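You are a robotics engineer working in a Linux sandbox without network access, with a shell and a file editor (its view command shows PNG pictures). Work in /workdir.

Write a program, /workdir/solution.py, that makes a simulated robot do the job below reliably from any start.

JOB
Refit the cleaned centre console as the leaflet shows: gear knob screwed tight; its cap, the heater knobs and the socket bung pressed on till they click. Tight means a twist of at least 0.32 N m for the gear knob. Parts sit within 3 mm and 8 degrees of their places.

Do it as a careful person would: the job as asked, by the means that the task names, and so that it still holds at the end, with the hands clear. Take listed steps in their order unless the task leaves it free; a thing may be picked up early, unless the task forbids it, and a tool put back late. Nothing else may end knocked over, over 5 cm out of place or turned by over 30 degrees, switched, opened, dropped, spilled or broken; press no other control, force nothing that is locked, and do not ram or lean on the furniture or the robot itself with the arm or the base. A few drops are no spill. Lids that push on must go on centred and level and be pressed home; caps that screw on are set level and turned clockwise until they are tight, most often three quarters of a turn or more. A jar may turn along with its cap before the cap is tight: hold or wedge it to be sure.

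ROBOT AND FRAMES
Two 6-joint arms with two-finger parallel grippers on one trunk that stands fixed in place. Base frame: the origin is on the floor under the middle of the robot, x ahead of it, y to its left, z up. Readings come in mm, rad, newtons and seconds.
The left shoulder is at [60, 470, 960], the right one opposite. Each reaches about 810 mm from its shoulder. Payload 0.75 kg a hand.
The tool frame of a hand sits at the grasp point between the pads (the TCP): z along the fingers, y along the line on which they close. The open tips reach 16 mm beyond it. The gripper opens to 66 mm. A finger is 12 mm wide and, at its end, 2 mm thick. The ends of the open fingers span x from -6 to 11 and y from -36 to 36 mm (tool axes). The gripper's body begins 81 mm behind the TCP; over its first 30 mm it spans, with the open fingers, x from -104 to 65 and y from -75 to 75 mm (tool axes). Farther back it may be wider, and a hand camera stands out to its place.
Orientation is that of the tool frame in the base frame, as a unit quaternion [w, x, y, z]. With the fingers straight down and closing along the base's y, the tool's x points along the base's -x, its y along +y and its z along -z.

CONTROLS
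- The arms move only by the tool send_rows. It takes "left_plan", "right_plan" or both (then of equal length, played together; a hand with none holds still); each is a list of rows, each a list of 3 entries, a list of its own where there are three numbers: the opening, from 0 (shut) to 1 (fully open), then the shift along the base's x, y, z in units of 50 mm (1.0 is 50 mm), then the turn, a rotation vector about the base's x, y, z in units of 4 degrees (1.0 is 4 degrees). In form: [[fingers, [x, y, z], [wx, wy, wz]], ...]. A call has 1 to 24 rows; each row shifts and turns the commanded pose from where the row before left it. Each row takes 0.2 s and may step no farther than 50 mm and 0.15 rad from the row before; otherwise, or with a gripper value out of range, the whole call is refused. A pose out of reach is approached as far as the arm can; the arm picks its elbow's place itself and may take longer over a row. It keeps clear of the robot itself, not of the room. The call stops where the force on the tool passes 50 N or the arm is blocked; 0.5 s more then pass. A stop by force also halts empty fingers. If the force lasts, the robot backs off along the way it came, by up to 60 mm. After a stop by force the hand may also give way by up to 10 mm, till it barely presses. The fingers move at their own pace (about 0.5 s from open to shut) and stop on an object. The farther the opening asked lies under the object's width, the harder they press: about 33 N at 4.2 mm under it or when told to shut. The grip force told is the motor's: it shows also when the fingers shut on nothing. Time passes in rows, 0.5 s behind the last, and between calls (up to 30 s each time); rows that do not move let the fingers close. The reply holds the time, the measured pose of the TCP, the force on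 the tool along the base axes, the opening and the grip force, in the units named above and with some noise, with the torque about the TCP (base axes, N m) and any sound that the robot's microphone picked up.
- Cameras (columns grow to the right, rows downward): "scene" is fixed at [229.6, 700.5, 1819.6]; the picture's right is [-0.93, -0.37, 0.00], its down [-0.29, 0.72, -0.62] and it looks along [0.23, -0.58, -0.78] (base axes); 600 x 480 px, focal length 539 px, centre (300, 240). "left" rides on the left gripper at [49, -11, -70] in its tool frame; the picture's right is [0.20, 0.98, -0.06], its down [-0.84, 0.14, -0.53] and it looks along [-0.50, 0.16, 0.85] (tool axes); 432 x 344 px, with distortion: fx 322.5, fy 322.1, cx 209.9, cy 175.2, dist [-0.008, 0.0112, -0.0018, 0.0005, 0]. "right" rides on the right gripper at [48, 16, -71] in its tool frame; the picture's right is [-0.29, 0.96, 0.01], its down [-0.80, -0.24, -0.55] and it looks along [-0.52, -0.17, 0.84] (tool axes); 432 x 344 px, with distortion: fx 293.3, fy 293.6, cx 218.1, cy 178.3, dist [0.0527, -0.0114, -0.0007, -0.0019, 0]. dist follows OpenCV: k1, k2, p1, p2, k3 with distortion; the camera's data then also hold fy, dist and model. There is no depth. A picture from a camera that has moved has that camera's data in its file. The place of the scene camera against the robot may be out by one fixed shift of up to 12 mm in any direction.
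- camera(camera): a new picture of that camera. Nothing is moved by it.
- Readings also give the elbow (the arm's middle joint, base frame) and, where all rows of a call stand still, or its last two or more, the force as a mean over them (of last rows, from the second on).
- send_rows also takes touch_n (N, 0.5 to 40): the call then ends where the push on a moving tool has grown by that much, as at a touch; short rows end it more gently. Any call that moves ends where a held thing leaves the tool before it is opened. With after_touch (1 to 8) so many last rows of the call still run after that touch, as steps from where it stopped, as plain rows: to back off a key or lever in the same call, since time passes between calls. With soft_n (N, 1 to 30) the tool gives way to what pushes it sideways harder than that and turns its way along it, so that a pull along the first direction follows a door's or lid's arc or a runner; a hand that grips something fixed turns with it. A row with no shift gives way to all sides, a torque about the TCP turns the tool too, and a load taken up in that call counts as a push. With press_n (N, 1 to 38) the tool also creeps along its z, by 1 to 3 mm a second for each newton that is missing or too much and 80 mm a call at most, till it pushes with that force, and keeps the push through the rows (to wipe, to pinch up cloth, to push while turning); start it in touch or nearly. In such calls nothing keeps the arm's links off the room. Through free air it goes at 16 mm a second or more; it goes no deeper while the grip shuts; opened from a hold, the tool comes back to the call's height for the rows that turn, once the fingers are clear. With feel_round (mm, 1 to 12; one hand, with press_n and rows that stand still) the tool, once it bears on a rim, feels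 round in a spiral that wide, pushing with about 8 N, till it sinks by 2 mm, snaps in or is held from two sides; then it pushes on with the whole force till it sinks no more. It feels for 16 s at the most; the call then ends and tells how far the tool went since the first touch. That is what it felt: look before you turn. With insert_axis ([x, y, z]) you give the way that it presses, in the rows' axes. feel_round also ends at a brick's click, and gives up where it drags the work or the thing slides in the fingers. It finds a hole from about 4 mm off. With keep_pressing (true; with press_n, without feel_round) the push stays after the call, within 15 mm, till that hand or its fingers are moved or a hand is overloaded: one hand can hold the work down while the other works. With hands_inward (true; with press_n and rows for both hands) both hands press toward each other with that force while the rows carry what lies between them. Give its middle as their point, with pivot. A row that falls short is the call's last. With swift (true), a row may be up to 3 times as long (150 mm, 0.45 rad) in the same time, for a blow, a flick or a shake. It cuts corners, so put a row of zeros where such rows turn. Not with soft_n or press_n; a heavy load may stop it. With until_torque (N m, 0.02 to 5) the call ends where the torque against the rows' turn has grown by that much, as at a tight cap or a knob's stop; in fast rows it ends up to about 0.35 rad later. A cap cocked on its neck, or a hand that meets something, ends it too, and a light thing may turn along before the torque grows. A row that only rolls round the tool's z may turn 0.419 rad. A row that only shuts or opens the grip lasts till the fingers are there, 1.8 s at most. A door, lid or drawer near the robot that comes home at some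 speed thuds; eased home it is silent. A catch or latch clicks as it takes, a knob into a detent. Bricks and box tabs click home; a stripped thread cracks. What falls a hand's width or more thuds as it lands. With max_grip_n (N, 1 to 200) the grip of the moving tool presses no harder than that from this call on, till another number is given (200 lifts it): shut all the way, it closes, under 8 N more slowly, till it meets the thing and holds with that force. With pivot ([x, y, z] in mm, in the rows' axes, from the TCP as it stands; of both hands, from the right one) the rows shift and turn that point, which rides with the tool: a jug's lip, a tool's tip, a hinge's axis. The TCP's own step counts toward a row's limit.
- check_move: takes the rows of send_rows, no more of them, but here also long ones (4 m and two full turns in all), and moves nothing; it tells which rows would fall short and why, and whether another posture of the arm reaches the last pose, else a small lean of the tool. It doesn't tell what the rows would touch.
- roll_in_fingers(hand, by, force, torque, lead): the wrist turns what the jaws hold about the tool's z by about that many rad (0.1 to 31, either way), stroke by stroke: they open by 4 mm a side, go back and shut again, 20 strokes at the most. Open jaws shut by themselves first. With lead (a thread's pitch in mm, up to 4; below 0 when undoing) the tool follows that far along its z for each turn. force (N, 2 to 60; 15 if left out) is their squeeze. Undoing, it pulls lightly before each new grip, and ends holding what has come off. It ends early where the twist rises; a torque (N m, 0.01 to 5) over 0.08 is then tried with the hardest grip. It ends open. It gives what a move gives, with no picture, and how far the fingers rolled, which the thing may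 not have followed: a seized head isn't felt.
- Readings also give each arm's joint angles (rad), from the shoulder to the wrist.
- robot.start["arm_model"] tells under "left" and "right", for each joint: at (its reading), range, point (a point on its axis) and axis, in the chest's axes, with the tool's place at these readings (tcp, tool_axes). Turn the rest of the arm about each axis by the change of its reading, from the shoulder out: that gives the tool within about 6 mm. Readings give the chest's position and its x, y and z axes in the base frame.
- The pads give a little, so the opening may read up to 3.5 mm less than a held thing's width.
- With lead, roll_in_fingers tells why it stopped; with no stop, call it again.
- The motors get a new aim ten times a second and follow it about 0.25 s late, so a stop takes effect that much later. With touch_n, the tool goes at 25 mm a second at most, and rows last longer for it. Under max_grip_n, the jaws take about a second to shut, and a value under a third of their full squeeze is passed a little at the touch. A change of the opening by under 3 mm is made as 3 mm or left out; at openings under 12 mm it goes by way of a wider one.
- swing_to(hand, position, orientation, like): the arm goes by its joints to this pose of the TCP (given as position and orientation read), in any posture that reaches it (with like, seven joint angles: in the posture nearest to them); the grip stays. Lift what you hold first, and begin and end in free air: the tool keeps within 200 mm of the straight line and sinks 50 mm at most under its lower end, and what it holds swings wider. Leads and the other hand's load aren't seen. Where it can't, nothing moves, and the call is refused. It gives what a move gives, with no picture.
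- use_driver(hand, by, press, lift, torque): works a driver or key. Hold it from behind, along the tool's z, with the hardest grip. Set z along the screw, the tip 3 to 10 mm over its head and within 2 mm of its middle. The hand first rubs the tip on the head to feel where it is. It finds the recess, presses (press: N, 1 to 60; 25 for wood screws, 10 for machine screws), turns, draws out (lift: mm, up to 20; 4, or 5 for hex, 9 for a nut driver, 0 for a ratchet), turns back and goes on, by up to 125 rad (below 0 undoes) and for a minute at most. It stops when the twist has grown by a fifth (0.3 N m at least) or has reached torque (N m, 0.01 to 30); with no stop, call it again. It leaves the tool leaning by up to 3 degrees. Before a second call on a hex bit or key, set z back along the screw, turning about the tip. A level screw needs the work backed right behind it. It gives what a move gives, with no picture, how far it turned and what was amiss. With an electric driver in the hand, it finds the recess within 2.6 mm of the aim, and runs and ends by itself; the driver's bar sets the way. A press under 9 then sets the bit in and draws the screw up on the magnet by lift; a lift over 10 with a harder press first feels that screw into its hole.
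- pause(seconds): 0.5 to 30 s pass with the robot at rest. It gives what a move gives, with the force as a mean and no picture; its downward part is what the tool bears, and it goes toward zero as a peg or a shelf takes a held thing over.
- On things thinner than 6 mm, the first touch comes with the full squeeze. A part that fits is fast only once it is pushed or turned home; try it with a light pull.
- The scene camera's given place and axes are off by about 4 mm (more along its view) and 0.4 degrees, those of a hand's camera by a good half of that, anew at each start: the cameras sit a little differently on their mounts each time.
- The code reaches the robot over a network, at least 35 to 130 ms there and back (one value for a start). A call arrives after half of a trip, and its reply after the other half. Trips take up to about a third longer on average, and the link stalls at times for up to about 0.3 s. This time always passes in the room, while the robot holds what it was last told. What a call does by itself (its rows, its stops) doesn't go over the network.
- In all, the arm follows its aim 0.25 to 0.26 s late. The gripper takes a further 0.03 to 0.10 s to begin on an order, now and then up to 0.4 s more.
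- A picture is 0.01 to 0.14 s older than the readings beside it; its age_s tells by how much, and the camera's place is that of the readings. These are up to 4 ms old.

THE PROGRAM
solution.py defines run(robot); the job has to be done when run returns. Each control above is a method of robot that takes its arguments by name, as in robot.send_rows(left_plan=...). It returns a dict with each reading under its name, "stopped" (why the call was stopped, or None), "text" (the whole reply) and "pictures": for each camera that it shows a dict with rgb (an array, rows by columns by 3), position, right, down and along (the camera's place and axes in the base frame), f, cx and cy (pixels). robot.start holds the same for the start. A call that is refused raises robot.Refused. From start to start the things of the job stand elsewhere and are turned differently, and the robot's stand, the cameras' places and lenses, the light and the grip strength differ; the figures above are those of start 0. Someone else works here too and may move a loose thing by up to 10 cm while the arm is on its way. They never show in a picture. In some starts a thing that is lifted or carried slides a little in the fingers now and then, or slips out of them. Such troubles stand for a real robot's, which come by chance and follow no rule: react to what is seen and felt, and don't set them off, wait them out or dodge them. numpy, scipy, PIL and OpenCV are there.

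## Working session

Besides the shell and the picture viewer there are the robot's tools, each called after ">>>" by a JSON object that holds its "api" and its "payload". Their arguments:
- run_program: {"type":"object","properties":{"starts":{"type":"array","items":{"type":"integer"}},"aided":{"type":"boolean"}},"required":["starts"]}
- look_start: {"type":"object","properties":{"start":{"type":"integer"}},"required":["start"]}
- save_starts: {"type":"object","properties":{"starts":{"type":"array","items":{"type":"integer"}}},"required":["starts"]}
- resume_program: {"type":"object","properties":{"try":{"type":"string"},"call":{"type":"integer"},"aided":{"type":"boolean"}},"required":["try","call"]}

Start 0 reads:
clock: 0.0
left_position: [327.3, 716.8, 1073.9]
left_orientation: [-0.01, 0.0, 1.0, -0.009]
left_force: [0.2, 0.1, -0.8]
left_ft_torque: [0.02, -0.02, 0.01]
left_finger_gap: 66.0
left_grip_force: 0.2
left_joint angles: [-0.744, 0.035, 0.0, 1.484, -0.002, 1.651, -0.745]
left_elbow: [110.9, 516.8, 1257.9]
right_position: [315.1, -160.2, 1087.7]
right_orientation: [-0.006, -0.003, 1.0, -0.009]
right_force: [0.7, 0.0, 0.2]
right_ft_torque: [-0.01, -0.02, -0.02]
right_finger_gap: 66.0
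right_grip_force: 0.0
right_joint angles: [0.883, 0.168, 0.0, 1.265, 0.0, 1.731, 0.876]
right_elbow: [128.9, -385.8, 1245.9]
chest position: [-0.1, 0.1, 960.1]
chest axes: [[1.0, 0.0002, 0.0], [-0.0002, 1.0, 0.0], [0.0, 0.0, 1.0]]
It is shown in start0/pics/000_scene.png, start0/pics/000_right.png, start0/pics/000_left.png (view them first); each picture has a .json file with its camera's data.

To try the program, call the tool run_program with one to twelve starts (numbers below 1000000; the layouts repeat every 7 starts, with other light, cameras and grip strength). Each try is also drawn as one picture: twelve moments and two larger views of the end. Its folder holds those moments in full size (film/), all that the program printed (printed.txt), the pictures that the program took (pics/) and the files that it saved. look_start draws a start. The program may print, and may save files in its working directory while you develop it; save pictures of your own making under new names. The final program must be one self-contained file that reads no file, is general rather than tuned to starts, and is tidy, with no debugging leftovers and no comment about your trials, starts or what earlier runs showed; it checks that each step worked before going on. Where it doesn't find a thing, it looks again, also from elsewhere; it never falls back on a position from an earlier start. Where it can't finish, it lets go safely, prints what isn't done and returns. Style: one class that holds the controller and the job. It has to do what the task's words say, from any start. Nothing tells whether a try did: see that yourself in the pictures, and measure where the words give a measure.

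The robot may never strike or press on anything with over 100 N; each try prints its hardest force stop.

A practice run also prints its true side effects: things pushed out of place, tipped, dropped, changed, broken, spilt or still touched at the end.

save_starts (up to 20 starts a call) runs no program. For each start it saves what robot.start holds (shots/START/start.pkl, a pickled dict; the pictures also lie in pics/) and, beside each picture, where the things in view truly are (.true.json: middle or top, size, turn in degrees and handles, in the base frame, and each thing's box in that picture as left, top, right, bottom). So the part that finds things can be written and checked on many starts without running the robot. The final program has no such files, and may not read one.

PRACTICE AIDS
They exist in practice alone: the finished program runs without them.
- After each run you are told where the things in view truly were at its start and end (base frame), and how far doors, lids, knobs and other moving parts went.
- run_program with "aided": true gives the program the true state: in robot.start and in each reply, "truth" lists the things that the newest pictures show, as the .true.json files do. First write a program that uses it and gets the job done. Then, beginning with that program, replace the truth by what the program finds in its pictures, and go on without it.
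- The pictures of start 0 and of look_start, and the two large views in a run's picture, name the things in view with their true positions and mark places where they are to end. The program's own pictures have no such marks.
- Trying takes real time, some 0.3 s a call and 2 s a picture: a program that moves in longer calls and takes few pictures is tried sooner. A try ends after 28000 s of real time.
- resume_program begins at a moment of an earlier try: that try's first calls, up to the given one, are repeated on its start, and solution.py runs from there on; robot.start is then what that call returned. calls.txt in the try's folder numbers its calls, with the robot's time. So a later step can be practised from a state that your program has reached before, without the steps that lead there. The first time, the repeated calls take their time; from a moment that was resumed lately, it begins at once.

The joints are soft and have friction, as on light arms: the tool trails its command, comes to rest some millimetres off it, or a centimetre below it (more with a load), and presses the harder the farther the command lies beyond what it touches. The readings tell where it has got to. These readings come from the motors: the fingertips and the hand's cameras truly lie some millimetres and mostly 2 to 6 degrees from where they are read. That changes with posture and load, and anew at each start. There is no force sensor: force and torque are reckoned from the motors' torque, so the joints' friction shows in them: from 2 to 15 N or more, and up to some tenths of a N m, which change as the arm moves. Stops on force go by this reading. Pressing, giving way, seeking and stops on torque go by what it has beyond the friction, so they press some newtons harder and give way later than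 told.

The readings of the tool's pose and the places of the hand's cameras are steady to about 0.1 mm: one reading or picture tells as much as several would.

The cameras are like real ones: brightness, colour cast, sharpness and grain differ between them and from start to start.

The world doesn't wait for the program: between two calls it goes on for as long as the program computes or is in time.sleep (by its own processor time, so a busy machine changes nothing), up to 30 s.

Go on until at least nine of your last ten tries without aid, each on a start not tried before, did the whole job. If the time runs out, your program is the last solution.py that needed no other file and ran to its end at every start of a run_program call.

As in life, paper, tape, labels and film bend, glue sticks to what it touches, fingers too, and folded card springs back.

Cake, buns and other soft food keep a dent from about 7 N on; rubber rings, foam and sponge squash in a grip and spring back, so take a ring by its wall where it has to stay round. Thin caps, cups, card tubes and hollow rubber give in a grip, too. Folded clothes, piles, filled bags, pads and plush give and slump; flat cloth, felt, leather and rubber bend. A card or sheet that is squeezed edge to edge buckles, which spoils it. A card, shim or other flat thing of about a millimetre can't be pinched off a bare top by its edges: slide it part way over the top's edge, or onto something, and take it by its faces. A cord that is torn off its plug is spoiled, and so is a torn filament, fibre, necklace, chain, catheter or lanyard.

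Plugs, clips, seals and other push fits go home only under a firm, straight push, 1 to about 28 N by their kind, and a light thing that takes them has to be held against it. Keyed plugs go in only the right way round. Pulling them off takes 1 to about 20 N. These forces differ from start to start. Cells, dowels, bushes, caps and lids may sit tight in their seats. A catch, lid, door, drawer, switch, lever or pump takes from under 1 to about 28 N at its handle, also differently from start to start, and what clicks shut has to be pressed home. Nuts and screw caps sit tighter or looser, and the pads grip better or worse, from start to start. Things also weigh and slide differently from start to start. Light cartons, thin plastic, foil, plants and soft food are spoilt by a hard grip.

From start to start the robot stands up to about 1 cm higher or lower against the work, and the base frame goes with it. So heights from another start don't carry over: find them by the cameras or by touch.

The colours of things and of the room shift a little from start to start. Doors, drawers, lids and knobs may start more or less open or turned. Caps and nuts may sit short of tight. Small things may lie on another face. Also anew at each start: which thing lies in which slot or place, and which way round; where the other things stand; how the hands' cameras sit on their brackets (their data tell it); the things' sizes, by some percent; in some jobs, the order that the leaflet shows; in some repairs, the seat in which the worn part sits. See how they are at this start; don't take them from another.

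```bash
cd /workdir; ls -laR . | head -50; for f in start0/pics/*.json; do echo $f; cat $f; echo; done; nproc; free -g; python3 -c "import cv2, scipy, numpy; print(cv2.__version__, scipy.__version__, numpy.__version__)"
```

```text
.:
total 16
drwxr-xr-x  4 agent agent 4096 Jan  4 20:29 .
drwxr-xr-x 22 root  root  4096 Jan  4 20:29 ..
drwxr-xr-x  2 agent agent 4096 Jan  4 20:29 pics
drwxr-xr-x  3 agent agent 4096 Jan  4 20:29 start0

./pics:
total 8
drwxr-xr-x 2 agent agent 4096 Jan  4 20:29 .
drwxr-xr-x 4 agent agent 4096 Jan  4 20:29 ..

./start0:
total 12
drwxr-xr-x 3 agent agent 4096 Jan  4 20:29 .
drwxr-xr-x 4 agent agent 4096 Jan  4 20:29 ..
drwxr-xr-x 2 agent agent 4096 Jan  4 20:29 pics

./start0/pics:
total 932
drwxr-xr-x 2 agent agent   4096 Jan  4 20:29 .
drwxr-xr-x 3 agent agent   4096 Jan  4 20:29 ..
-rw-r--r-- 1 agent agent    272 Jan  1  1970 000_left.json
-rw-r--r-- 1 agent agent 207391 Jan  1  1970 000_left.png
-rw-r--r-- 1 agent agent    274 Jan  1  1970 000_right.json
-rw-r--r-- 1 agent agent 231416 Jan  1  1970 000_right.png
-rw-r--r-- 1 agent agent    196 Jan  1  1970 000_scene.json
-rw-r--r-- 1 agent agent 489896 Jan  1  1970 000_scene.png
start0/pics/000_left.json
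{"position": [278.7, 705.5, 1144.8], "right": [-0.2013, 0.9784, 0.0475], "down": [0.8503, 0.1504, 0.5044], "along": [0.4863, 0.142, -0.8622], "f": 322.5, "cx": 209.9, "cy": 175.2, "fy": 322.1, "dist": [-0.008, 0.0112, -0.0018, 0.0005, 0], "model": "radial", "age_s": 0.03}
start0/pics/000_right.json
{"position": [267.9, -141.5, 1158.5], "right": [0.2886, 0.957, -0.03], "down": [0.8094, -0.2271, 0.5416], "along": [0.5115, -0.1806, -0.84], "f": 293.3, "cx": 218.1, "cy": 178.3, "fy": 293.6, "dist": [0.0527, -0.0114, -0.0007, -0.0019, 0], "model": "radial", "age_s": 0.021}
start0/pics/000_scene.json
{"position": [229.6, 700.5, 1819.6], "right": [-0.928, -0.3726, 0.0], "down": [-0.2909, 0.7246, -0.6248], "along": [0.2328, -0.5798, -0.7808], "f": 538.9, "cx": 300.0, "cy": 240.0, "age_s": 0.051}
2
               total        used        free      shared  buff/cache   available
Mem:               3           0           3           0           0           3
Swap:              0           0           0
4.12.0 1.16.1 2.3.5
```

View /workdir/start0/pics/000_scene.png

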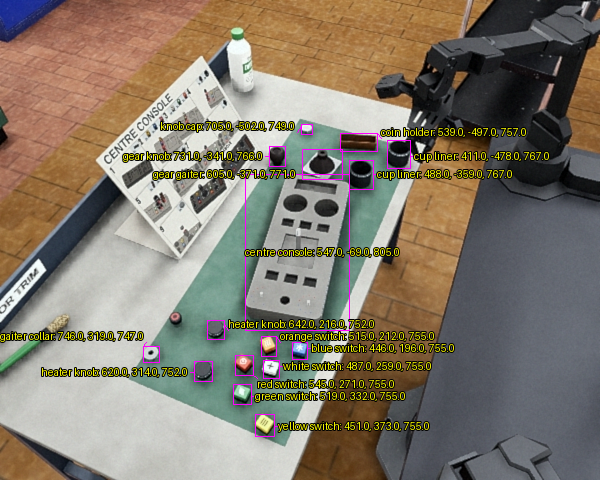

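View /workdir/start0/pics/000_right.png

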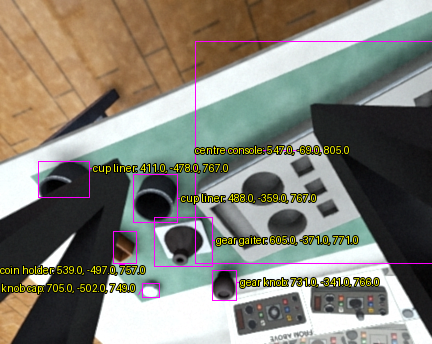

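View /workdir/start0/pics/000_left.png

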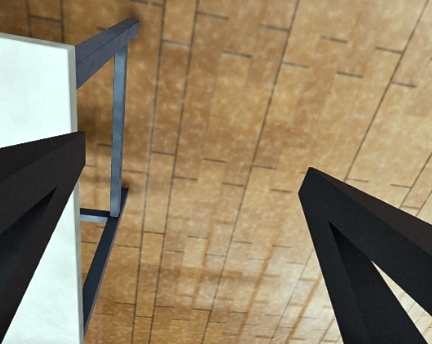

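>>> {"api": "save_starts", "payload": {"starts": [0,1,2,3,4,5,6,7,8,9,10,11,12,13,14,15,16,17,18,19]}}

```text
shots/0: start.pkl, pics/000_scene.true.json, pics/000_right.true.json, pics/000_left.true.json
shots/1: start.pkl, pics/000_scene.true.json, pics/000_right.true.json, pics/000_left.true.json
shots/2: start.pkl, pics/000_scene.true.json, pics/000_right.true.json, pics/000_left.true.json
shots/3: start.pkl, pics/000_scene.true.json, pics/000_right.true.json, pics/000_left.true.json
shots/4: start.pkl, pics/000_scene.true.json, pics/000_right.true.json, pics/000_left.true.json
shots/5: start.pkl, pics/000_scene.true.json, pics/000_right.true.json, pics/000_left.true.json
shots/6: start.pkl, pics/000_scene.true.json, pics/000_right.true.json, pics/000_left.true.json
shots/7: start.pkl, pics/000_scene.true.json, pics/000_right.true.json, pics/000_left.true.json
shots/8: start.pkl, pics/000_scene.true.json, pics/000_right.true.json, pics/000_left.true.json
shots/9: start.pkl, pics/000_scene.true.json, pics/000_right.true.json, pics/000_left.true.json
shots/10: start.pkl, pics/000_scene.true.json, pics/000_right.true.json, pics/000_left.true.json
shots/11: start.pkl, pics/000_scene.true.json, pics/000_right.true.json, pics/000_left.true.json
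shots/12: start.pkl, pics/000_scene.true.json, pics/000_right.true.json, pics/000_left.true.json
shots/13: start.pkl, pics/000_scene.true.json, pics/000_right.true.json, pics/000_left.true.json
shots/14: start.pkl, pics/000_scene.true.json, pics/000_right.true.json, pics/000_left.true.json
shots/15: start.pkl, pics/000_scene.true.json, pics/000_right.true.json, pics/000_left.true.json
shots/16: start.pkl, pics/000_scene.true.json, pics/000_right.true.json, pics/000_left.true.json
shots/17: start.pkl, pics/000_scene.true.json, pics/000_right.true.json, pics/000_left.true.json
shots/18: start.pkl, pics/000_scene.true.json, pics/000_right.true.json, pics/000_left.true.json
shots/19: start.pkl, pics/000_scene.true.json, pics/000_right.true.json, pics/000_left.true.json
```

>>> {"api": "look_start", "payload": {"start": 1}}

```text
clock: 0.0
left_position: [335.8, 109.2, 977.7]
left_orientation: [-0.007, 0.002, 1.0, 0.01]
left_force: [0.3, -0.8, 0.3]
left_ft_torque: [-0.04, 0.02, 0.03]
left_finger_gap: 65.9
left_grip_force: 0.0
left_joint angles: [0.918, 0.361, 0.0, 1.349, 0.0, 1.454, 0.913]
left_elbow: [158.1, 340.9, 1219.8]
right_position: [373.1, -186.1, 1015.2]
right_orientation: [-0.009, -0.003, 1.0, -0.008]
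right_force: [0.3, 0.4, -1.0]
right_ft_torque: [0.02, -0.05, 0.0]
right_finger_gap: 65.9
right_grip_force: 0.2
right_joint angles: [0.737, 0.236, 0.0, 1.412, 0.0, 1.518, 0.73]
right_elbow: [155.0, -384.2, 1238.2]
chest position: [-0.1, 0.1, 960.1]
chest axes: [[1.0, 0.0, 0.0], [0.0, 1.0, 0.0], [0.0, 0.0, 1.0]]
pictures: runs/002_start1/pics/000_scene.png, runs/002_start1/pics/000_right.png, runs/002_start1/pics/000_left.png
```

```bash
cd /workdir; ls -R shots/0; cat shots/0/pics/000_scene.true.json; python3 -c "
import pickle
d=pickle.load(open('shots/0/start.pkl','rb'))
for k,v in d.items():
    if k=='pictures':
        for c,p in v.items(): print(c,{a:(b if a!='rgb' else b.shape) for a,b in p.items()})
    else: print(k,v)
"
```

```text
shots/0:
pics
start.pkl

shots/0/pics:
000_left.json
000_left.png
000_left.true.json
000_right.json
000_right.png
000_right.true.json
000_scene.json
000_scene.png
000_scene.true.json
{"time_s": 0.0, "things": [{"name": "centre console", "centre": [547.0, -69.0, 805.0], "size": [432.0, 173.0, 127.0], "yaw": -80.0, "tilt": 0, "foot_top_z": [741.0, 869.0], "box": [245, 174, 349, 330]}, {"name": "red switch", "centre": [545.0, 271.0, 755.0], "size": [24.0, 28.0, 28.0], "yaw": -105.0, "tilt": 0, "foot_top_z": [741.0, 769.0], "box": [235, 355, 253, 375]}, {"name": "blue switch", "centre": [446.0, 196.0, 755.0], "size": [24.0, 28.0, 28.0], "yaw": -82.0, "tilt": 0, "foot_top_z": [741.0, 769.0], "box": [292, 342, 307, 359]}, {"name": "yellow switch", "centre": [451.0, 373.0, 755.0], "size": [24.0, 28.0, 28.0], "yaw": -102.0, "tilt": 0, "foot_top_z": [741.0, 769.0], "box": [255, 414, 274, 436]}, {"name": "orange switch", "centre": [515.0, 212.0, 755.0], "size": [24.0, 28.0, 28.0], "yaw": -132.0, "tilt": 0, "foot_top_z": [741.0, 769.0], "box":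 [261, 336, 276, 356]}, {"name": "green switch", "centre": [519.0, 332.0, 755.0], "size": [24.0, 28.0, 28.0], "yaw": -91.0, "tilt": 0, "foot_top_z": [741.0, 769.0], "box": [233, 384, 251, 404]}, {"name": "white switch", "centre": [487.0, 259.0, 755.0], "size": [24.0, 28.0, 28.0], "yaw": -85.0, "tilt": 0, "foot_top_z": [741.0, 769.0], "box": [263, 360, 279, 378]}, {"name": "cup liner", "centre": [488.0, -359.0, 767.0], "size": [63.0, 63.0, 52.0], "yaw": -78.0, "tilt": 0, "foot_top_z": [741.0, 793.0], "box": [349, 160, 373, 189]}, {"name": "cup liner", "centre": [411.0, -478.0, 767.0], "size": [63.0, 63.0, 52.0], "yaw": -82.0, "tilt": 0, "foot_top_z": [741.0, 793.0], "box": [387, 140, 410, 168]}, {"name": "coin holder", "centre": [539.0, -497.0, 757.0], "size": [37.0, 108.0, 30.0], "yaw": -74.0, "tilt": 0, "foot_top_z": [741.0, 772.0], "box": [340, 133, 377, 151]}, {"name": "gear gaiter", "centre": [605.0, -371.0, 771.0], "size": [91.0, 82.0, 58.0], "yaw": -100.0, "tilt": 0, "foot_top_z": [741.0, 800.0], "box": [302, 149, 342, 179]}, {"name": "gaiter collar", "centre": [746.0, 319.0, 747.0], "size": [32.0, 32.0, 11.0], "yaw": -89.0, "tilt": 0, "foot_top_z": [741.0, 752.0], "box": [143, 346, 159, 362]}, {"name": "gear knob", "centre": [731.0, -341.0, 766.0], "size": [47.0, 47.0, 50.0], "yaw": -93.0, "tilt": 0, "foot_top_z": [741.0, 791.0], "box": [269, 146, 285, 166]}, {"name": "knob cap", "centre": [705.0, -502.0, 749.0], "size": [33.0, 33.0, 16.0], "yaw": -100.0, "tilt": 0, "foot_top_z": [741.0, 758.0], "box": [301, 124, 312, 134]}, {"name": "heater knob", "centre": [642.0, 216.0, 752.0], "size": [37.0, 37.0, 22.0], "yaw": -97.0, "tilt": 0, "foot_top_z": [741.0, 763.0], "box": [207, 320, 224, 339]}, {"name": "heater knob", "centre": [620.0, 314.0, 752.0], "size": [37.0, 37.0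, 22.0], "yaw": -83.0, "tilt": 0, "foot_top_z": [741.0, 763.0], "box": [194, 361, 212, 381]}]}stopped None
text clock: 0.0
left_position: [327.3, 716.8, 1073.9]
left_orientation: [-0.01, 0.0, 1.0, -0.009]
left_force: [0.2, 0.1, -0.8]
left_ft_torque: [0.02, -0.02, 0.01]
left_finger_gap: 66.0
left_grip_force: 0.2
left_joint angles: [-0.744, 0.035, 0.0, 1.484, -0.002, 1.651, -0.745]
left_elbow: [110.9, 516.8, 1257.9]
right_position: [315.1, -160.2, 1087.7]
right_orientation: [-0.006, -0.003, 1.0, -0.009]
right_force: [0.7, 0.0, 0.2]
right_ft_torque: [-0.01, -0.02, -0.02]
right_finger_gap: 66.0
right_grip_force: 0.0
right_joint angles: [0.883, 0.168, 0.0, 1.265, 0.0, 1.731, 0.876]
right_elbow: [128.9, -385.8, 1245.9]
chest position: [-0.1, 0.1, 960.1]
chest axes: [[1.0, 0.0002, 0.0], [-0.0002, 1.0, 0.0], [0.0, 0.0, 1.0]]
clock 0.0
left_position [327.3, 716.8, 1073.9]
left_orientation [-0.01, 0.0, 1.0, -0.009]
left_force [0.2, 0.1, -0.8]
left_ft_torque [0.02, -0.02, 0.01]
left_finger_gap 66.0
left_grip_force 0.2
left_joint angles [-0.744, 0.035, 0.0, 1.484, -0.002, 1.651, -0.745]
left_elbow [110.9, 516.8, 1257.9]
right_position [315.1, -160.2, 1087.7]
right_orientation [-0.006, -0.003, 1.0, -0.009]
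right_force [0.7, 0.0, 0.2]
right_ft_torque [-0.01, -0.02, -0.02]
right_finger_gap 66.0
right_grip_force 0.0
right_joint angles [0.883, 0.168, 0.0, 1.265, 0.0, 1.731, 0.876]
right_elbow [128.9, -385.8, 1245.9]
chest position [-0.1, 0.1, 960.1]
chest axes [[1.0, 0.0002, 0.0], [-0.0002, 1.0, 0.0], [0.0, 0.0, 1.0]]
scene {'position': array([ 229.6,  700.5, 1819.6]), 'right': array([-0.928 , -0.3726,  0.    ]), 'down': array([-0.2909,  0.7246, -0.6248]), 'along': array([ 0.2328, -0.5798, -0.7808]), 'f': 538.9, 'cx': 300.0, 'cy': 240.0, 'age_s': 0.051, 'rgb': (480, 600, 3)}
right {'position': array([ 267.9, -141.5, 1158.5]), 'right': array([ 0.2886,  0.957 , -0.03  ]), 'down': array([ 0.8094, -0.2271,  0.5416]), 'along': array([ 0.5115, -0.1806, -0.84  ]), 'f': 293.3, 'cx': 218.1, 'cy': 178.3, 'fy': 293.6, 'dist': array([ 0.0527, -0.0114, -0.0007, -0.0019,  0.    ]), 'model': 'radial', 'age_s': 0.021, 'rgb': (344, 432, 3)}
left {'position': array([ 278.7,  705.5, 1144.8]), 'right': array([-0.2013,  0.9784,  0.0475]), 'down': array([0.8503, 0.1504, 0.5044]), 'along': array([ 0.4863,  0.142 , -0.8622]), 'f': 322.5, 'cx': 209.9, 'cy': 175.2, 'fy': 322.1, 'dist': array([-0.008 ,  0.0112, -0.0018,  0.0005,  0.    ]), 'model': 'radial', 'age_s': 0.03, 'rgb': (344, 432, 3)}
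arm_model {'left': {'at': [-0.74438, 0.03456, 0.0, 1.48353, -0.00227, 1.65126, -0.74456], 'range': [[-3.05433, 3.05433], [-1.81514, 1.22173], [0.0, 0.0], [0.03491, 3.10669], [-3.05433, 3.05433], [-1.8326, 2.19911], [-3.05433, 3.05433]], 'point': [[60.0, 470.0, -48.1], [60.0, 470.0, 0.0], [60.0, 470.0, 0.0], [111.4, 517.3, 297.8], [258.3, 652.6, 308.3], [331.8, 720.3, 313.6], [329.5, 718.5, 208.9]], 'axis': [[0.0, 0.0, -1.0], [-0.6775, 0.7356, 0.0], [0.0, 0.0, 0.0], [-0.6775, 0.7356, 0.0], [-0.7345, -0.6765, -0.0527], [-0.6775, 0.7355, 0.0023], [0.0219, 0.0171, 0.9996]], 'slides': [False, False, False, False, False, False, False], 'tcp': [327.5, 716.9, 113.9], 'tool_axes': [[-0.9998, -0.0005, 0.0211], [-0.0008, 0.9999, -0.0171], [-0.0211, -0.0171, -0.9996]]}, 'right': {'at': [0.88244, 0.16703, 0.0, 1.26519, -0.00052, 1.73172, 0.87616], 'range': [[-3.05433, 3.05433], [-1.81514, 1.22173], [0.0, 0.0], [0.03491, 3.10669], [-3.05433, 3.05433], [-1.8326, 2.19911], [-3.05433, 3.05433]], 'point': [[60.0, -470.0, -48.0], [60.0, -470.0, 0.0], [60.0, -470.0, 0.0], [129.0, -386.1, 285.9], [254.8, -233.2, 313.6], [317.7, -156.7, 327.4], [316.3, -158.5, 222.7]], 'axis': [[0.0, 0.0, 1.0], [-0.7723, 0.6352, 0.0], [0.0, 0.0, 0.0], [-0.7723, 0.6352, 0.0], [0.6291, 0.7649, 0.1383], [-0.7723, 0.6353, -0.0005], [-0.0137, -0.0174, -0.9998]], 'slides': [False, False, False, False, False, False, False], 'tcp': [315.0, -160.2, 127.7], 'tool_axes': [[-0.9999, -0.0054, 0.013], [-0.0056, 0.9998, -0.0174], [-0.0129, -0.0174, -0.9998]]}}
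```

View /workdir/runs/002_start1/pics/000_scene.png

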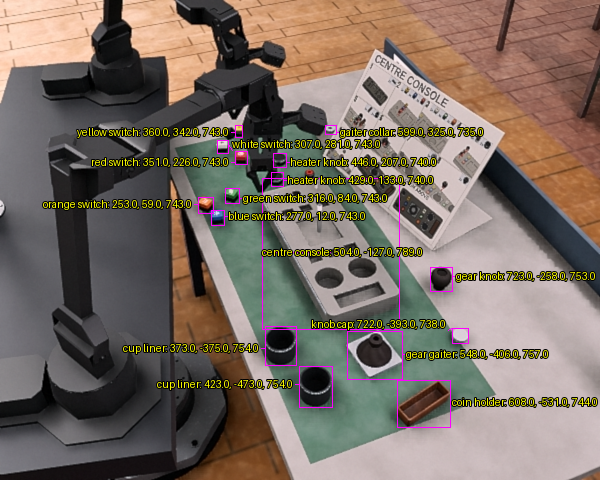

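```bash
cd /workdir; mkdir -p tmp; python3 -c "
import pickle, numpy as np, json
from PIL import Image
ims=[]
for s in range(14):
    d=pickle.load(open(f'shots/{s}/start.pkl','rb'))
    ims.append(d['pictures']['scene']['rgb'])
Image.fromarray(np.vstack([np.hstack(ims[0:3]),np.hstack(ims[3:6]),np.hstack(ims[6:9])])).save('tmp/m.png')
for s in range(20):
    d=pickle.load(open(f'shots/{s}/start.pkl','rb'))
    t=json.load(open(f'shots/{s}/pics/000_scene.true.json'))
    print(s,d['pictures']['scene']['position'],d['pictures']['scene']['f'],d['left_position'],d['right_position'])
    if s<9:
      for th in t['things']: print('   ',th['name'],th['centre'],th['size'],th['yaw'],th['tilt'],th['foot_top_z'], {k:v for k,v in th.items() if k not in ('name','centre','size','yaw','tilt','foot_top_z','box')})
"
```

```text
0 [ 229.6  700.5 1819.6] 538.9 [327.3, 716.8, 1073.9] [315.1, -160.2, 1087.7]
    centre console [547.0, -69.0, 805.0] [432.0, 173.0, 127.0] -80.0 0 [741.0, 869.0] {}
    red switch [545.0, 271.0, 755.0] [24.0, 28.0, 28.0] -105.0 0 [741.0, 769.0] {}
    blue switch [446.0, 196.0, 755.0] [24.0, 28.0, 28.0] -82.0 0 [741.0, 769.0] {}
    yellow switch [451.0, 373.0, 755.0] [24.0, 28.0, 28.0] -102.0 0 [741.0, 769.0] {}
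    orange switch [515.0, 212.0, 755.0] [24.0, 28.0, 28.0] -132.0 0 [741.0, 769.0] {}
    green switch [519.0, 332.0, 755.0] [24.0, 28.0, 28.0] -91.0 0 [741.0, 769.0] {}
    white switch [487.0, 259.0, 755.0] [24.0, 28.0, 28.0] -85.0 0 [741.0, 769.0] {}
    cup liner [488.0, -359.0, 767.0] [63.0, 63.0, 52.0] -78.0 0 [741.0, 793.0] {}
    cup liner [411.0, -478.0, 767.0] [63.0, 63.0, 52.0] -82.0 0 [741.0, 793.0] {}
    coin holder [539.0, -497.0, 757.0] [37.0, 108.0, 30.0] -74.0 0 [741.0, 772.0] {}
    gear gaiter [605.0, -371.0, 771.0] [91.0, 82.0, 58.0] -100.0 0 [741.0, 800.0] {}
    gaiter collar [746.0, 319.0, 747.0] [32.0, 32.0, 11.0] -89.0 0 [741.0, 752.0] {}
    gear knob [731.0, -341.0, 766.0] [47.0, 47.0, 50.0] -93.0 0 [741.0, 791.0] {}
    knob cap [705.0, -502.0, 749.0] [33.0, 33.0, 16.0] -100.0 0 [741.0, 758.0] {}
    heater knob [642.0, 216.0, 752.0] [37.0, 37.0, 22.0] -97.0 0 [741.0, 763.0] {}
    heater knob [620.0, 314.0, 752.0] [37.0, 37.0, 22.0] -83.0 0 [741.0, 763.0] {}
1 [  298.4 -1121.3  1761.6] 659.4 [335.8, 109.2, 977.7] [373.1, -186.1, 1015.2]
    centre console [504.0, -127.0, 789.0] [394.0, 158.0, 116.0] -76.0 0 [731.0, 847.0] {}
    red switch [351.0, 226.0, 743.0] [22.0, 26.0, 26.0] -100.0 0 [730.0, 756.0] {}
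    blue switch [277.0, 12.0, 743.0] [22.0, 26.0, 26.0] -88.0 0 [730.0, 756.0] {}
    yellow switch [360.0, 342.0, 743.0] [22.0, 26.0, 26.0] -91.0 0 [730.0, 756.0] {}
    orange switch [253.0, 59.0, 743.0] [22.0, 26.0, 26.0] -126.0 0 [730.0, 756.0] {}
    green switch [316.0, 84.0, 743.0] [22.0, 26.0, 26.0] -124.0 0 [730.0, 756.0] {}
    white switch [307.0, 281.0, 743.0] [22.0, 26.0, 26.0] -97.0 0 [730.0, 756.0] {}
    cup liner [373.0, -375.0, 754.0] [57.0, 57.0, 47.0] -84.0 0 [730.0, 778.0] {}
    cup liner [423.0, -473.0, 754.0] [57.0, 57.0, 47.0] -51.0 0 [730.0, 778.0] {}
    coin holder [608.0, -531.0, 744.0] [33.0, 98.0, 28.0] -64.0 0 [730.0, 758.0] {}
    gear gaiter [548.0, -406.0, 757.0] [83.0, 75.0, 53.0] -70.0 0 [731.0, 784.0] {}
    gaiter collar [599.0, 325.0, 735.0] [30.0, 30.0, 10.0] -51.0 0 [730.0, 740.0] {}
    gear knob [723.0, -258.0, 753.0] [43.0, 43.0, 45.0] -103.0 0 [731.0, 776.0] {}
    knob cap [722.0, -393.0, 738.0] [31.0, 31.0, 15.0] -93.0 0 [730.0, 745.0] {}
    heater knob [429.0, 133.0, 740.0] [33.0, 33.0, 20.0] -87.0 0 [731.0, 750.0] {}
    heater knob [446.0, 207.0, 740.0] [33.0, 33.0, 20.0] -114.0 0 [731.0, 750.0] {}
2 [ 114.1 -941.4 1810.2] 659.4 [270.4, 105.0, 1068.8] [273.5, -93.6, 1075.7]
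    centre console [584.0, -61.0, 803.0] [423.0, 169.0, 125.0] -88.0 0 [741.0, 866.0] {}
    red switch [415.0, 225.0, 755.0] [23.0, 28.0, 28.0] -100.0 0 [741.0, 768.0] {}
    blue switch [364.0, 31.0, 755.0] [23.0, 28.0, 28.0] -50.0 0 [741.0, 768.0] {}
    white switch [478.0, 332.0, 755.0] [23.0, 28.0, 28.0] -52.0 0 [741.0, 768.0] {}
    orange switch [317.0, 90.0, 755.0] [23.0, 28.0, 28.0] -109.0 0 [741.0, 768.0] {}
    yellow switch [420.0, 319.0, 755.0] [23.0, 28.0, 28.0] -87.0 0 [741.0, 768.0] {}
    green switch [309.0, 242.0, 755.0] [23.0, 28.0, 28.0] -79.0 0 [741.0, 768.0] {}
    cup liner [477.0, -387.0, 766.0] [61.0, 61.0, 51.0] -85.0 0 [741.0, 792.0] {}
    cup liner [543.0, -533.0, 766.0] [61.0, 61.0, 51.0] -80.0 0 [741.0, 792.0] {}
    coin holder [662.0, -495.0, 756.0] [36.0, 106.0, 30.0] -74.0 0 [741.0, 770.0] {}
    gear gaiter [602.0, -405.0, 769.0] [89.0, 80.0, 57.0] -73.0 0 [741.0, 798.0] {}
    gaiter collar [681.0, 296.0, 746.0] [32.0, 32.0, 11.0] -103.0 0 [741.0, 751.0] {}
    gear knob [743.0, -304.0, 765.0] [47.0, 47.0, 49.0] -68.0 0 [741.0, 789.0] {}
    knob cap [673.0, -346.0, 749.0] [33.0, 33.0, 16.0] -90.0 0 [741.0, 757.0] {}
    heater knob [557.0, 239.0, 751.0] [36.0, 36.0, 21.0] -44.0 0 [741.0, 762.0] {}
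    heater knob [475.0, 240.0, 751.0] [36.0, 36.0, 21.0] -80.0 0 [741.0, 762.0] {}
3 [   5.9 -790.9 1403.8] 645.2 [278.8, 79.1, 1080.8] [311.4, -167.0, 1060.3]
    centre console [522.0, -181.0, 791.0] [379.0, 152.0, 112.0] -97.0 0 [735.0, 847.0] {}
    red switch [495.0, 214.0, 748.0] [21.0, 25.0, 25.0] -105.0 0 [735.0, 760.0] {}
    blue switch [420.0, 96.0, 748.0] [21.0, 25.0, 25.0] -105.0 0 [735.0, 760.0] {}
    green switch [418.0, 150.0, 748.0] [21.0, 25.0, 25.0] -90.0 0 [735.0, 760.0] {}
    orange switch [513.0, 101.0, 748.0] [21.0, 25.0, 25.0] -92.0 0 [735.0, 760.0] {}
    yellow switch [481.0, 318.0, 748.0] [21.0, 25.0, 25.0] -94.0 0 [735.0, 760.0] {}
    white switch [617.0, 313.0, 748.0] [21.0, 25.0, 25.0] -129.0 0 [735.0, 760.0] {}
    cup liner [369.0, -329.0, 758.0] [55.0, 55.0, 45.0] -71.0 0 [735.0, 781.0] {}
    cup liner [361.0, -418.0, 758.0] [55.0, 55.0, 45.0] -81.0 0 [735.0, 781.0] {}
    coin holder [512.0, -556.0, 749.0] [32.0, 95.0, 27.0] -101.0 0 [735.0, 762.0] {}
    gear gaiter [470.0, -457.0, 761.0] [80.0, 72.0, 51.0] -87.0 0 [735.0, 786.0] {}
    gaiter collar [740.0, 256.0, 740.0] [28.0, 28.0, 9.0] -99.0 0 [735.0, 745.0] {}
    gear knob [625.0, -442.0, 757.0] [42.0, 42.0, 44.0] -112.0 0 [735.0, 779.0] {}
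    knob cap [726.0, -423.0, 742.0] [29.0, 29.0, 14.0] -79.0 0 [735.0, 750.0] {}
    heater knob [550.0, 194.0, 745.0] [32.0, 32.0, 19.0] -93.0 0 [735.0, 754.0] {}
    heater knob [550.0, 248.0, 745.0] [32.0, 32.0, 19.0] -77.0 0 [735.0, 754.0] {}
4 [ 360.7 -842.1 1409.9] 546.2 [309.0, 172.9, 1086.7] [275.6, -87.2, 1073.8]
    centre console [521.0, -13.0, 800.0] [388.0, 155.0, 114.0] -101.0 0 [742.0, 857.0] {}
    red switch [483.0, 301.0, 755.0] [21.0, 25.0, 25.0] -80.0 0 [742.0, 768.0] {}
    blue switch [365.0, 231.0, 755.0] [21.0, 25.0, 25.0] -118.0 0 [742.0, 768.0] {}
    green switch [384.0, 312.0, 755.0] [21.0, 25.0, 25.0] -123.0 0 [742.0, 768.0] {}
    orange switch [415.0, 217.0, 755.0] [21.0, 25.0, 25.0] -96.0 0 [742.0, 768.0] {}
    white switch [503.0, 344.0, 755.0] [21.0, 25.0, 25.0] -81.0 0 [742.0, 768.0] {}
    yellow switch [414.0, 414.0, 755.0] [21.0, 25.0, 25.0] -79.0 0 [742.0, 768.0] {}
    cup liner [493.0, -314.0, 766.0] [56.0, 56.0, 47.0] -74.0 0 [742.0, 789.0] {}
    cup liner [506.0, -438.0, 766.0] [56.0, 56.0, 47.0] -46.0 0 [742.0, 789.0] {}
    coin holder [619.0, -435.0, 756.0] [33.0, 97.0, 27.0] -90.0 0 [742.0, 770.0] {}
    gear gaiter [587.0, -311.0, 769.0] [81.0, 74.0, 52.0] -81.0 0 [742.0, 795.0] {}
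    gaiter collar [647.0, 392.0, 747.0] [29.0, 29.0, 10.0] -94.0 0 [742.0, 752.0] {}
    gear knob [686.0, -283.0, 765.0] [43.0, 43.0, 45.0] -115.0 0 [742.0, 787.0] {}
    knob cap [675.0, -363.0, 750.0] [30.0, 30.0, 15.0] -101.0 0 [742.0, 757.0] {}
    heater knob [678.0, 161.0, 752.0] [33.0, 33.0, 19.0] -48.0 0 [742.0, 762.0] {}
    heater knob [586.0, 262.0, 752.0] [33.0, 33.0, 19.0] -66.0 0 [742.0, 762.0] {}
5 [ 434.6 -833.7 1404.7] 557.6 [366.6, 199.9, 994.4] [337.1, -100.6, 970.8]
    centre console [497.0, -20.0, 805.0] [388.0, 155.0, 115.0] -91.0 0 [748.0, 863.0] {}
    red switch [423.0, 317.0, 761.0] [21.0, 25.0, 25.0] -93.0 0 [748.0, 773.0] {}
    blue switch [360.0, 195.0, 761.0] [21.0, 25.0, 25.0] -85.0 0 [748.0, 773.0] {}
    green switch [377.0, 373.0, 761.0] [21.0, 25.0, 25.0] -73.0 0 [748.0, 773.0] {}
    orange switch [449.0, 256.0, 761.0] [21.0, 25.0, 25.0] -83.0 0 [748.0, 773.0] {}
    white switch [461.0, 412.0, 761.0] [21.0, 25.0, 25.0] -102.0 0 [748.0, 773.0] {}
    yellow switch [384.0, 453.0, 761.0] [21.0, 25.0, 25.0] -110.0 0 [748.0, 773.0] {}
    cup liner [435.0, -297.0, 771.0] [56.0, 56.0, 47.0] -97.0 0 [748.0, 795.0] {}
    cup liner [437.0, -403.0, 771.0] [56.0, 56.0, 47.0] -79.0 0 [748.0, 795.0] {}
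    coin holder [589.0, -416.0, 762.0] [33.0, 97.0, 27.0] -103.0 0 [748.0, 775.0] {}
    gear gaiter [558.0, -323.0, 774.0] [82.0, 74.0, 52.0] -76.0 0 [748.0, 800.0] {}
    gaiter collar [619.0, 451.0, 753.0] [29.0, 29.0, 10.0] -57.0 0 [748.0, 758.0] {}
    gear knob [665.0, -291.0, 770.0] [43.0, 43.0, 45.0] -88.0 0 [748.0, 793.0] {}
    knob cap [733.0, -366.0, 755.0] [30.0, 30.0, 15.0] -99.0 0 [748.0, 763.0] {}
    heater knob [541.0, 326.0, 758.0] [33.0, 33.0, 19.0] -88.0 0 [748.0, 767.0] {}
    heater knob [541.0, 407.0, 758.0] [33.0, 33.0, 19.0] -66.0 0 [748.0, 767.0] {}
6 [  25.6  637.2 1901.8] 607.1 [327.7, 133.5, 1051.3] [324.0, -139.6, 1019.9]
    centre console [533.0, -30.0, 785.0] [373.0, 149.0, 110.0] -69.0 0 [730.0, 840.0] {}
    red switch [468.0, 206.0, 742.0] [21.0, 24.0, 24.0] -73.0 0 [730.0, 754.0] {}
    blue switch [380.0, 196.0, 742.0] [21.0, 24.0, 24.0] -72.0 0 [730.0, 754.0] {}
    green switch [403.0, 279.0, 742.0] [21.0, 24.0, 24.0] -90.0 0 [730.0, 754.0] {}
    orange switch [320.0, 217.0, 742.0] [21.0, 24.0, 24.0] -73.0 0 [730.0, 754.0] {}
    white switch [280.0, 336.0, 742.0] [21.0, 24.0, 24.0] -113.0 0 [730.0, 754.0] {}
    yellow switch [332.0, 343.0, 742.0] [21.0, 24.0, 24.0] -44.0 0 [730.0, 754.0] {}
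    cup liner [410.0, -238.0, 753.0] [54.0, 54.0, 45.0] -56.0 0 [730.0, 775.0] {}
    cup liner [479.0, -333.0, 753.0] [54.0, 54.0, 45.0] -49.0 0 [730.0, 775.0] {}
    coin holder [572.0, -411.0, 743.0] [32.0, 93.0, 26.0] -46.0 0 [730.0, 756.0] {}
    gear gaiter [572.0, -288.0, 755.0] [78.0, 71.0, 50.0] -58.0 0 [730.0, 781.0] {}
    gaiter collar [668.0, 382.0, 735.0] [28.0, 28.0, 9.0] -70.0 0 [730.0, 740.0] {}
    gear knob [675.0, -252.0, 752.0] [41.0, 41.0, 43.0] -99.0 0 [730.0, 773.0] {}
    knob cap [744.0, -391.0, 737.0] [29.0, 29.0, 14.0] -107.0 0 [730.0, 744.0] {}
    heater knob [523.0, 309.0, 740.0] [32.0, 32.0, 19.0] -83.0 0 [730.0, 749.0] {}
    heater knob [570.0, 346.0, 740.0] [32.0, 32.0, 19.0] -102.0 0 [730.0, 749.0] {}
7 [ 191.6 -819.2 1496.8] 570.6 [324.2, 142.4, 1058.2] [327.4, -130.6, 1020.8]
    centre console [547.0, -70.0, 805.0] [432.0, 173.0, 127.0] -80.0 0 [741.0, 869.0] {}
    red switch [545.0, 271.0, 755.0] [24.0, 28.0, 28.0] -105.0 0 [741.0, 769.0] {}
    blue switch [446.0, 196.0, 755.0] [24.0, 28.0, 28.0] -82.0 0 [741.0, 769.0] {}
    yellow switch [451.0, 373.0, 755.0] [24.0, 28.0, 28.0] -102.0 0 [741.0, 769.0] {}
    orange switch [515.0, 212.0, 755.0] [24.0, 28.0, 28.0] -132.0 0 [741.0, 769.0] {}
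    green switch [519.0, 332.0, 755.0] [24.0, 28.0, 28.0] -91.0 0 [741.0, 769.0] {}
    white switch [487.0, 259.0, 755.0] [24.0, 28.0, 28.0] -85.0 0 [741.0, 769.0] {}
    cup liner [488.0, -359.0, 767.0] [63.0, 63.0, 52.0] -78.0 0 [741.0, 793.0] {}
    cup liner [411.0, -478.0, 767.0] [63.0, 63.0, 52.0] -82.0 0 [741.0, 793.0] {}
    coin holder [538.0, -497.0, 757.0] [37.0, 108.0, 30.0] -74.0 0 [741.0, 772.0] {}
    gear gaiter [605.0, -371.0, 771.0] [91.0, 82.0, 58.0] -100.0 0 [741.0, 800.0] {}
    gaiter collar [746.0, 319.0, 747.0] [32.0, 32.0, 11.0] -89.0 0 [741.0, 752.0] {}
    gear knob [731.0, -341.0, 766.0] [47.0, 47.0, 50.0] -93.0 0 [741.0, 791.0] {}
    knob cap [705.0, -502.0, 749.0] [33.0, 33.0, 16.0] -100.0 0 [741.0, 758.0] {}
    heater knob [642.0, 216.0, 752.0] [37.0, 37.0, 22.0] -97.0 0 [741.0, 763.0] {}
    heater knob [620.0, 314.0, 752.0] [37.0, 37.0, 22.0] -83.0 0 [741.0, 763.0] {}
8 [  257.3 -1182.1  1673.3] 659.4 [338.6, 101.6, 1024.7] [354.2, -220.7, 993.0]
    centre console [504.0, -127.0, 789.0] [394.0, 158.0, 116.0] -76.0 0 [731.0, 847.0] {}
    red switch [351.0, 226.0, 743.0] [22.0, 26.0, 26.0] -100.0 0 [730.0, 756.0] {}
    blue switch [277.0, 12.0, 743.0] [22.0, 26.0, 26.0] -88.0 0 [730.0, 756.0] {}
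    yellow switch [360.0, 342.0, 743.0] [22.0, 26.0, 26.0] -91.0 0 [730.0, 756.0] {}
    orange switch [253.0, 59.0, 743.0] [22.0, 26.0, 26.0] -126.0 0 [730.0, 756.0] {}
    green switch [316.0, 84.0, 743.0] [22.0, 26.0, 26.0] -124.0 0 [730.0, 756.0] {}
    white switch [307.0, 281.0, 743.0] [22.0, 26.0, 26.0] -97.0 0 [730.0, 756.0] {}
    cup liner [373.0, -375.0, 754.0] [57.0, 57.0, 47.0] -84.0 0 [730.0, 778.0] {}
    cup liner [423.0, -473.0, 754.0] [57.0, 57.0, 47.0] -51.0 0 [730.0, 778.0] {}
    coin holder [608.0, -531.0, 744.0] [33.0, 98.0, 28.0] -64.0 0 [730.0, 758.0] {}
    gear gaiter [548.0, -406.0, 757.0] [83.0, 75.0, 53.0] -70.0 0 [731.0, 784.0] {}
    gaiter collar [599.0, 325.0, 735.0] [30.0, 30.0, 10.0] -51.0 0 [730.0, 740.0] {}
    gear knob [723.0, -258.0, 753.0] [43.0, 43.0, 45.0] -103.0 0 [731.0, 776.0] {}
    knob cap [722.0, -393.0, 738.0] [31.0, 31.0, 15.0] -93.0 0 [730.0, 745.0] {}
    heater knob [429.0, 133.0, 740.0] [33.0, 33.0, 20.0] -87.0 0 [731.0, 750.0] {}
    heater knob [446.0, 207.0, 740.0] [33.0, 33.0, 20.0] -114.0 0 [731.0, 750.0] {}
9 [ 232.5  445.  1657.4] 412.4 [338.0, 102.8, 1036.5] [332.4, -117.7, 999.5]
10 [-206.5 1056.2 1652. ] 659.4 [362.3, 669.2, 978.0] [390.1, -245.0, 1021.5]
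11 [ 281.6 -806.5 1436.6] 549.2 [315.3, 160.9, 1042.1] [265.7, -114.1, 1066.6]
12 [ 433.  -841.8 1935.4] 659.4 [336.7, 248.6, 1015.8] [333.2, -114.7, 1033.6]
13 [ 282.5 -759.4 1465.4] 574.9 [375.9, 181.8, 1009.6] [271.2, -100.1, 1075.7]
14 [ 223.7  721.6 1800.4] 549.4 [325.4, 715.0, 957.9] [324.0, -139.7, 1057.4]
15 [  158.8 -1039.3  1813.7] 659.4 [269.6, 106.9, 1062.3] [387.7, -152.0, 975.4]
16 [  261.8 -1107.5  1683.8] 659.4 [319.4, 152.4, 1014.9] [272.8, -95.5, 1063.5]
17 [  69.  -824.3 1411.1] 641.3 [339.7, 97.6, 1016.2] [384.7, -272.4, 1035.8]
18 [ 380.7 -662.6 1631.6] 528.7 [364.0, 204.6, 990.0] [276.5, -81.8, 1062.3]
19 [ 321.5 -785.1 1459.9] 564.1 [316.1, 160.2, 1075.7] [341.4, -83.8, 1017.3]
```

View /workdir/tmp/m.png

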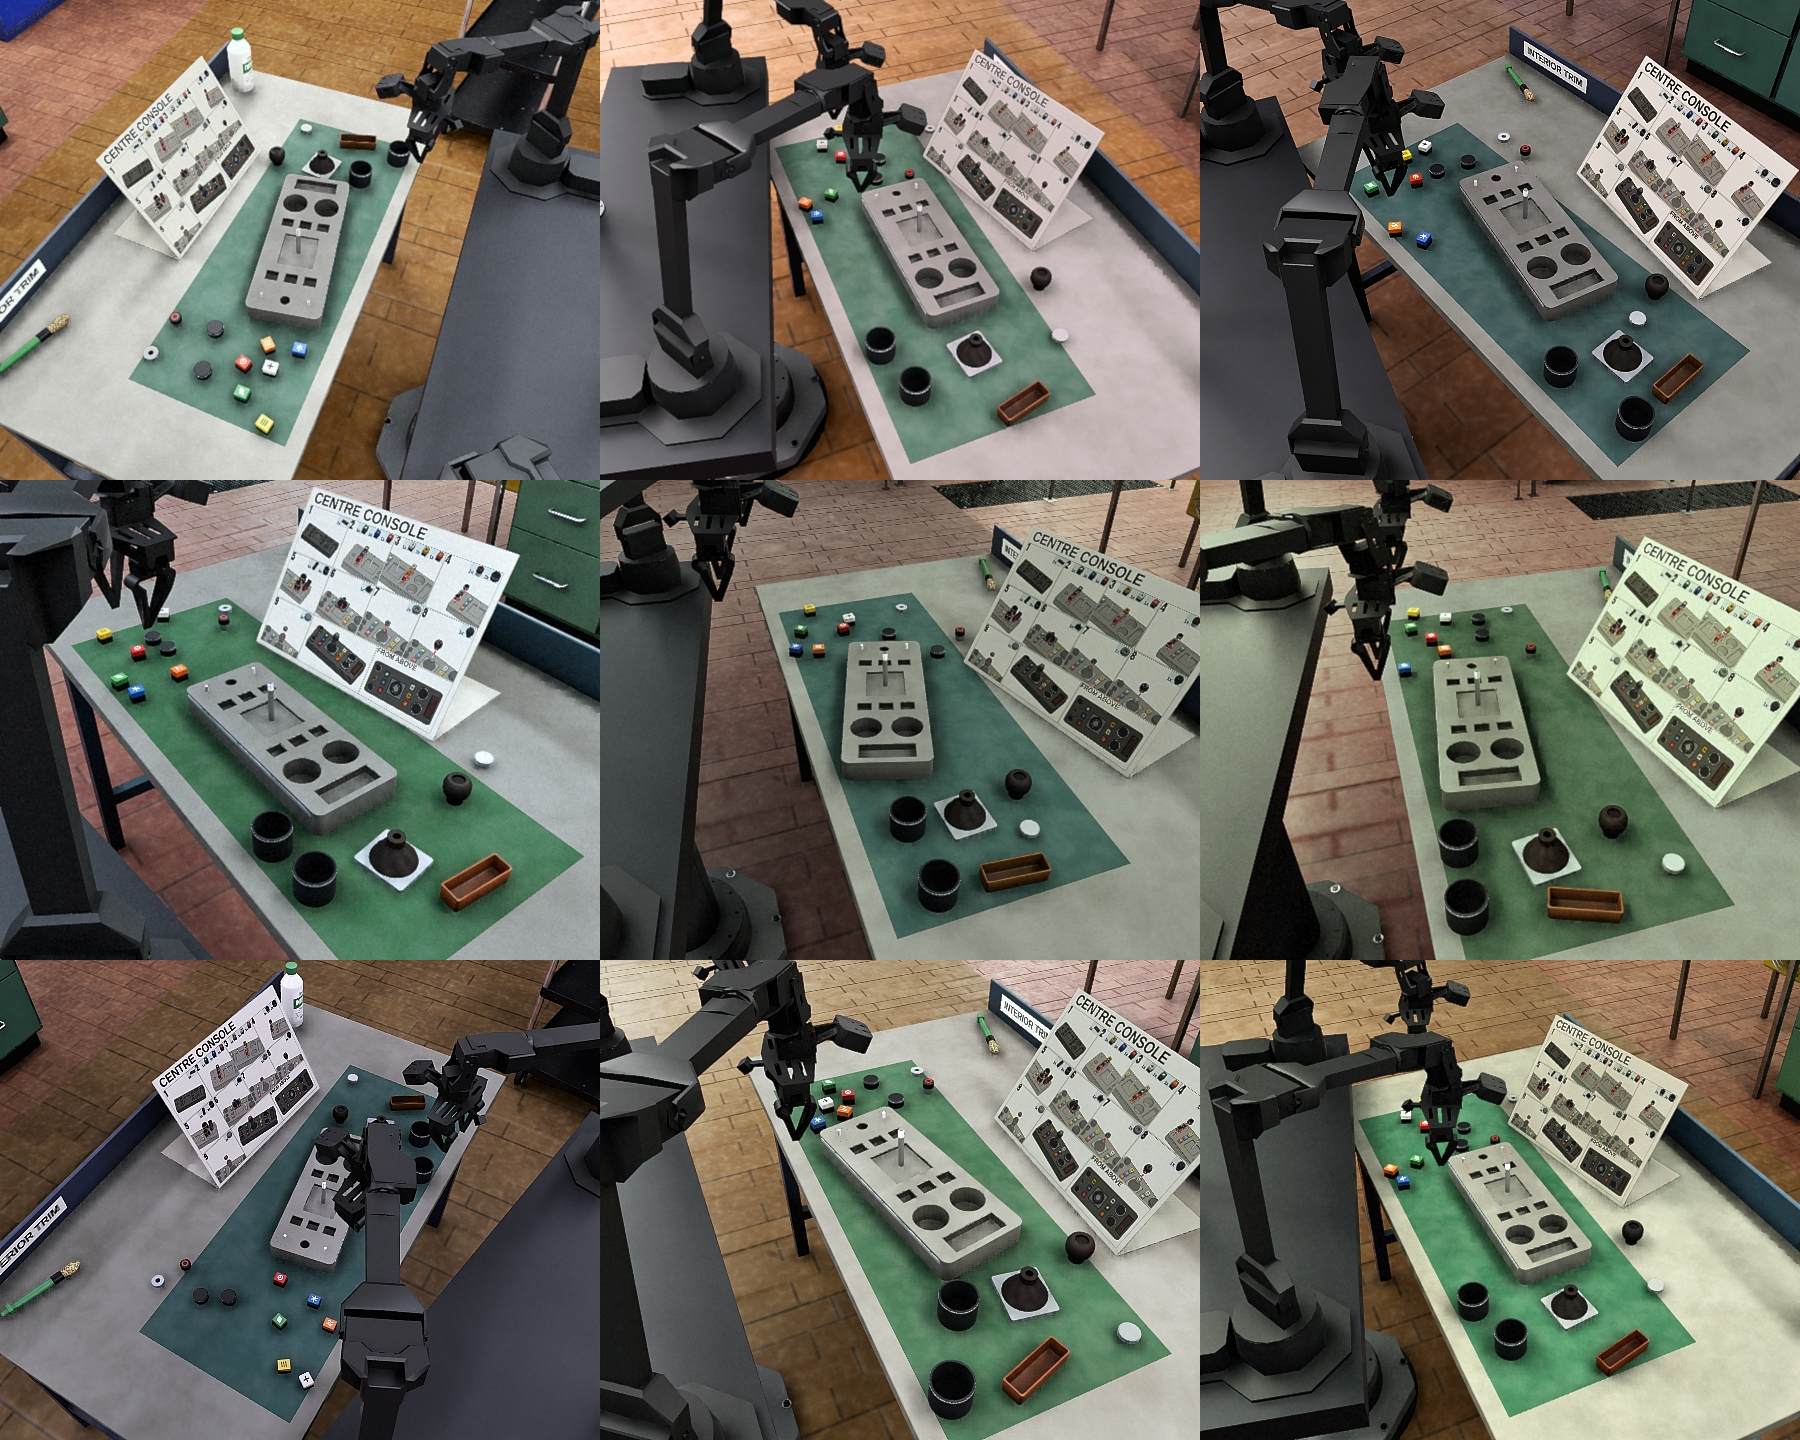

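```bash
cd /workdir; mkdir -p dev; cat > dev/base.py <<'EOF'
import numpy as np, pickle, cv2
from scipy.spatial.transform import Rotation as Rot
DOWN = np.diag([-1.0, 1.0, -1.0])
def rz(d): return Rot.from_euler('z', d, degrees=True).as_matrix()
def ry(d): return Rot.from_euler('y', d, degrees=True).as_matrix()
def rx(d): return Rot.from_euler('x', d, degrees=True).as_matrix()
def q2m(q): return Rot.from_quat([q[1], q[2], q[3], q[0]]).as_matrix()
class B:
    def __init__(s, robot):
        s.r = robot; s.last = robot.start; s.log = []
        s.cmd = {h: s.pose(h) for h in ('left', 'right')}
        s.g = {h: min(1.0, s.last[h+'_finger_gap']/66) for h in ('left', 'right')}
    def pose(s, h): return np.array(s.last[h + '_position'], float), q2m(s.last[h + '_orientation'])
    def note(s, rep, tag=''):
        s.last = {**s.last, **rep}; s.log.append((tag, rep)); return rep
    def move(s, h, p, R=None, g=None, step=40, still=0, frm='read', **kw):
        p0, R0 = s.cmd[h]
        if R is None: R = R0
        if g is not None: s.g[h] = g
        d = np.array(p, float) - p0; w = Rot.from_matrix(R @ R0.T).as_rotvec()
        n = int(max(1, np.ceil(np.linalg.norm(d) / step), np.ceil(np.linalg.norm(w) / 0.14)))
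        row = [s.g[h], list(d / n / 50), list(np.degrees(w) / n / 4)]
        rows = [row] * n + [[s.g[h], [0, 0, 0], [0, 0, 0]]] * still
        while rows:
            rep = s.note(s.r.send_rows(**{h + '_plan': rows[:24]}, **kw), ('move', h, np.array(p, float), R)); rows = rows[24:]
            if rep['stopped']: print('STOP', rep['stopped']); break
        s.cmd[h] = (np.array(p, float), R)
        pp, RR = s.pose(h)
        print(h, 'cmd', np.round(p, 1), 'err', np.round(pp - p, 1), np.round(np.degrees(Rot.from_matrix(RR @ R.T).as_rotvec()), 2), 'F', rep[h + '_force'], 'gap', rep[h+'_finger_gap'], list(rep['pictures']))
        return rep
    def cam(s, c): return s.note(s.r.camera(camera=c), ('cam', c))
    def save(s): pickle.dump([('start', s.r.start)] + s.log, open('log.pkl', 'wb'))
EOF
cat dev/base.py > solution.py; cat >> solution.py <<'EOF'
def run(robot):
    b = B(robot)
    r = b.move('right', [480, -100, 1020], ry(-35) @ DOWN); print(r['text'])
    r = b.cam('right'); print(r['text']); print(r.keys())
    b.move('right', [600, -100, 980], ry(-35) @ DOWN); b.cam('right')
    for y, z in [(-130, 950), (-20, 950), (80, 950), (80, 890), (-130, 890)]:
        b.move('right', [700, y, z+10], ry(-30) @ DOWN); b.cam('right')
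    b.cam('scene')
    b.save()
EOF
```

```text
(no output)
```

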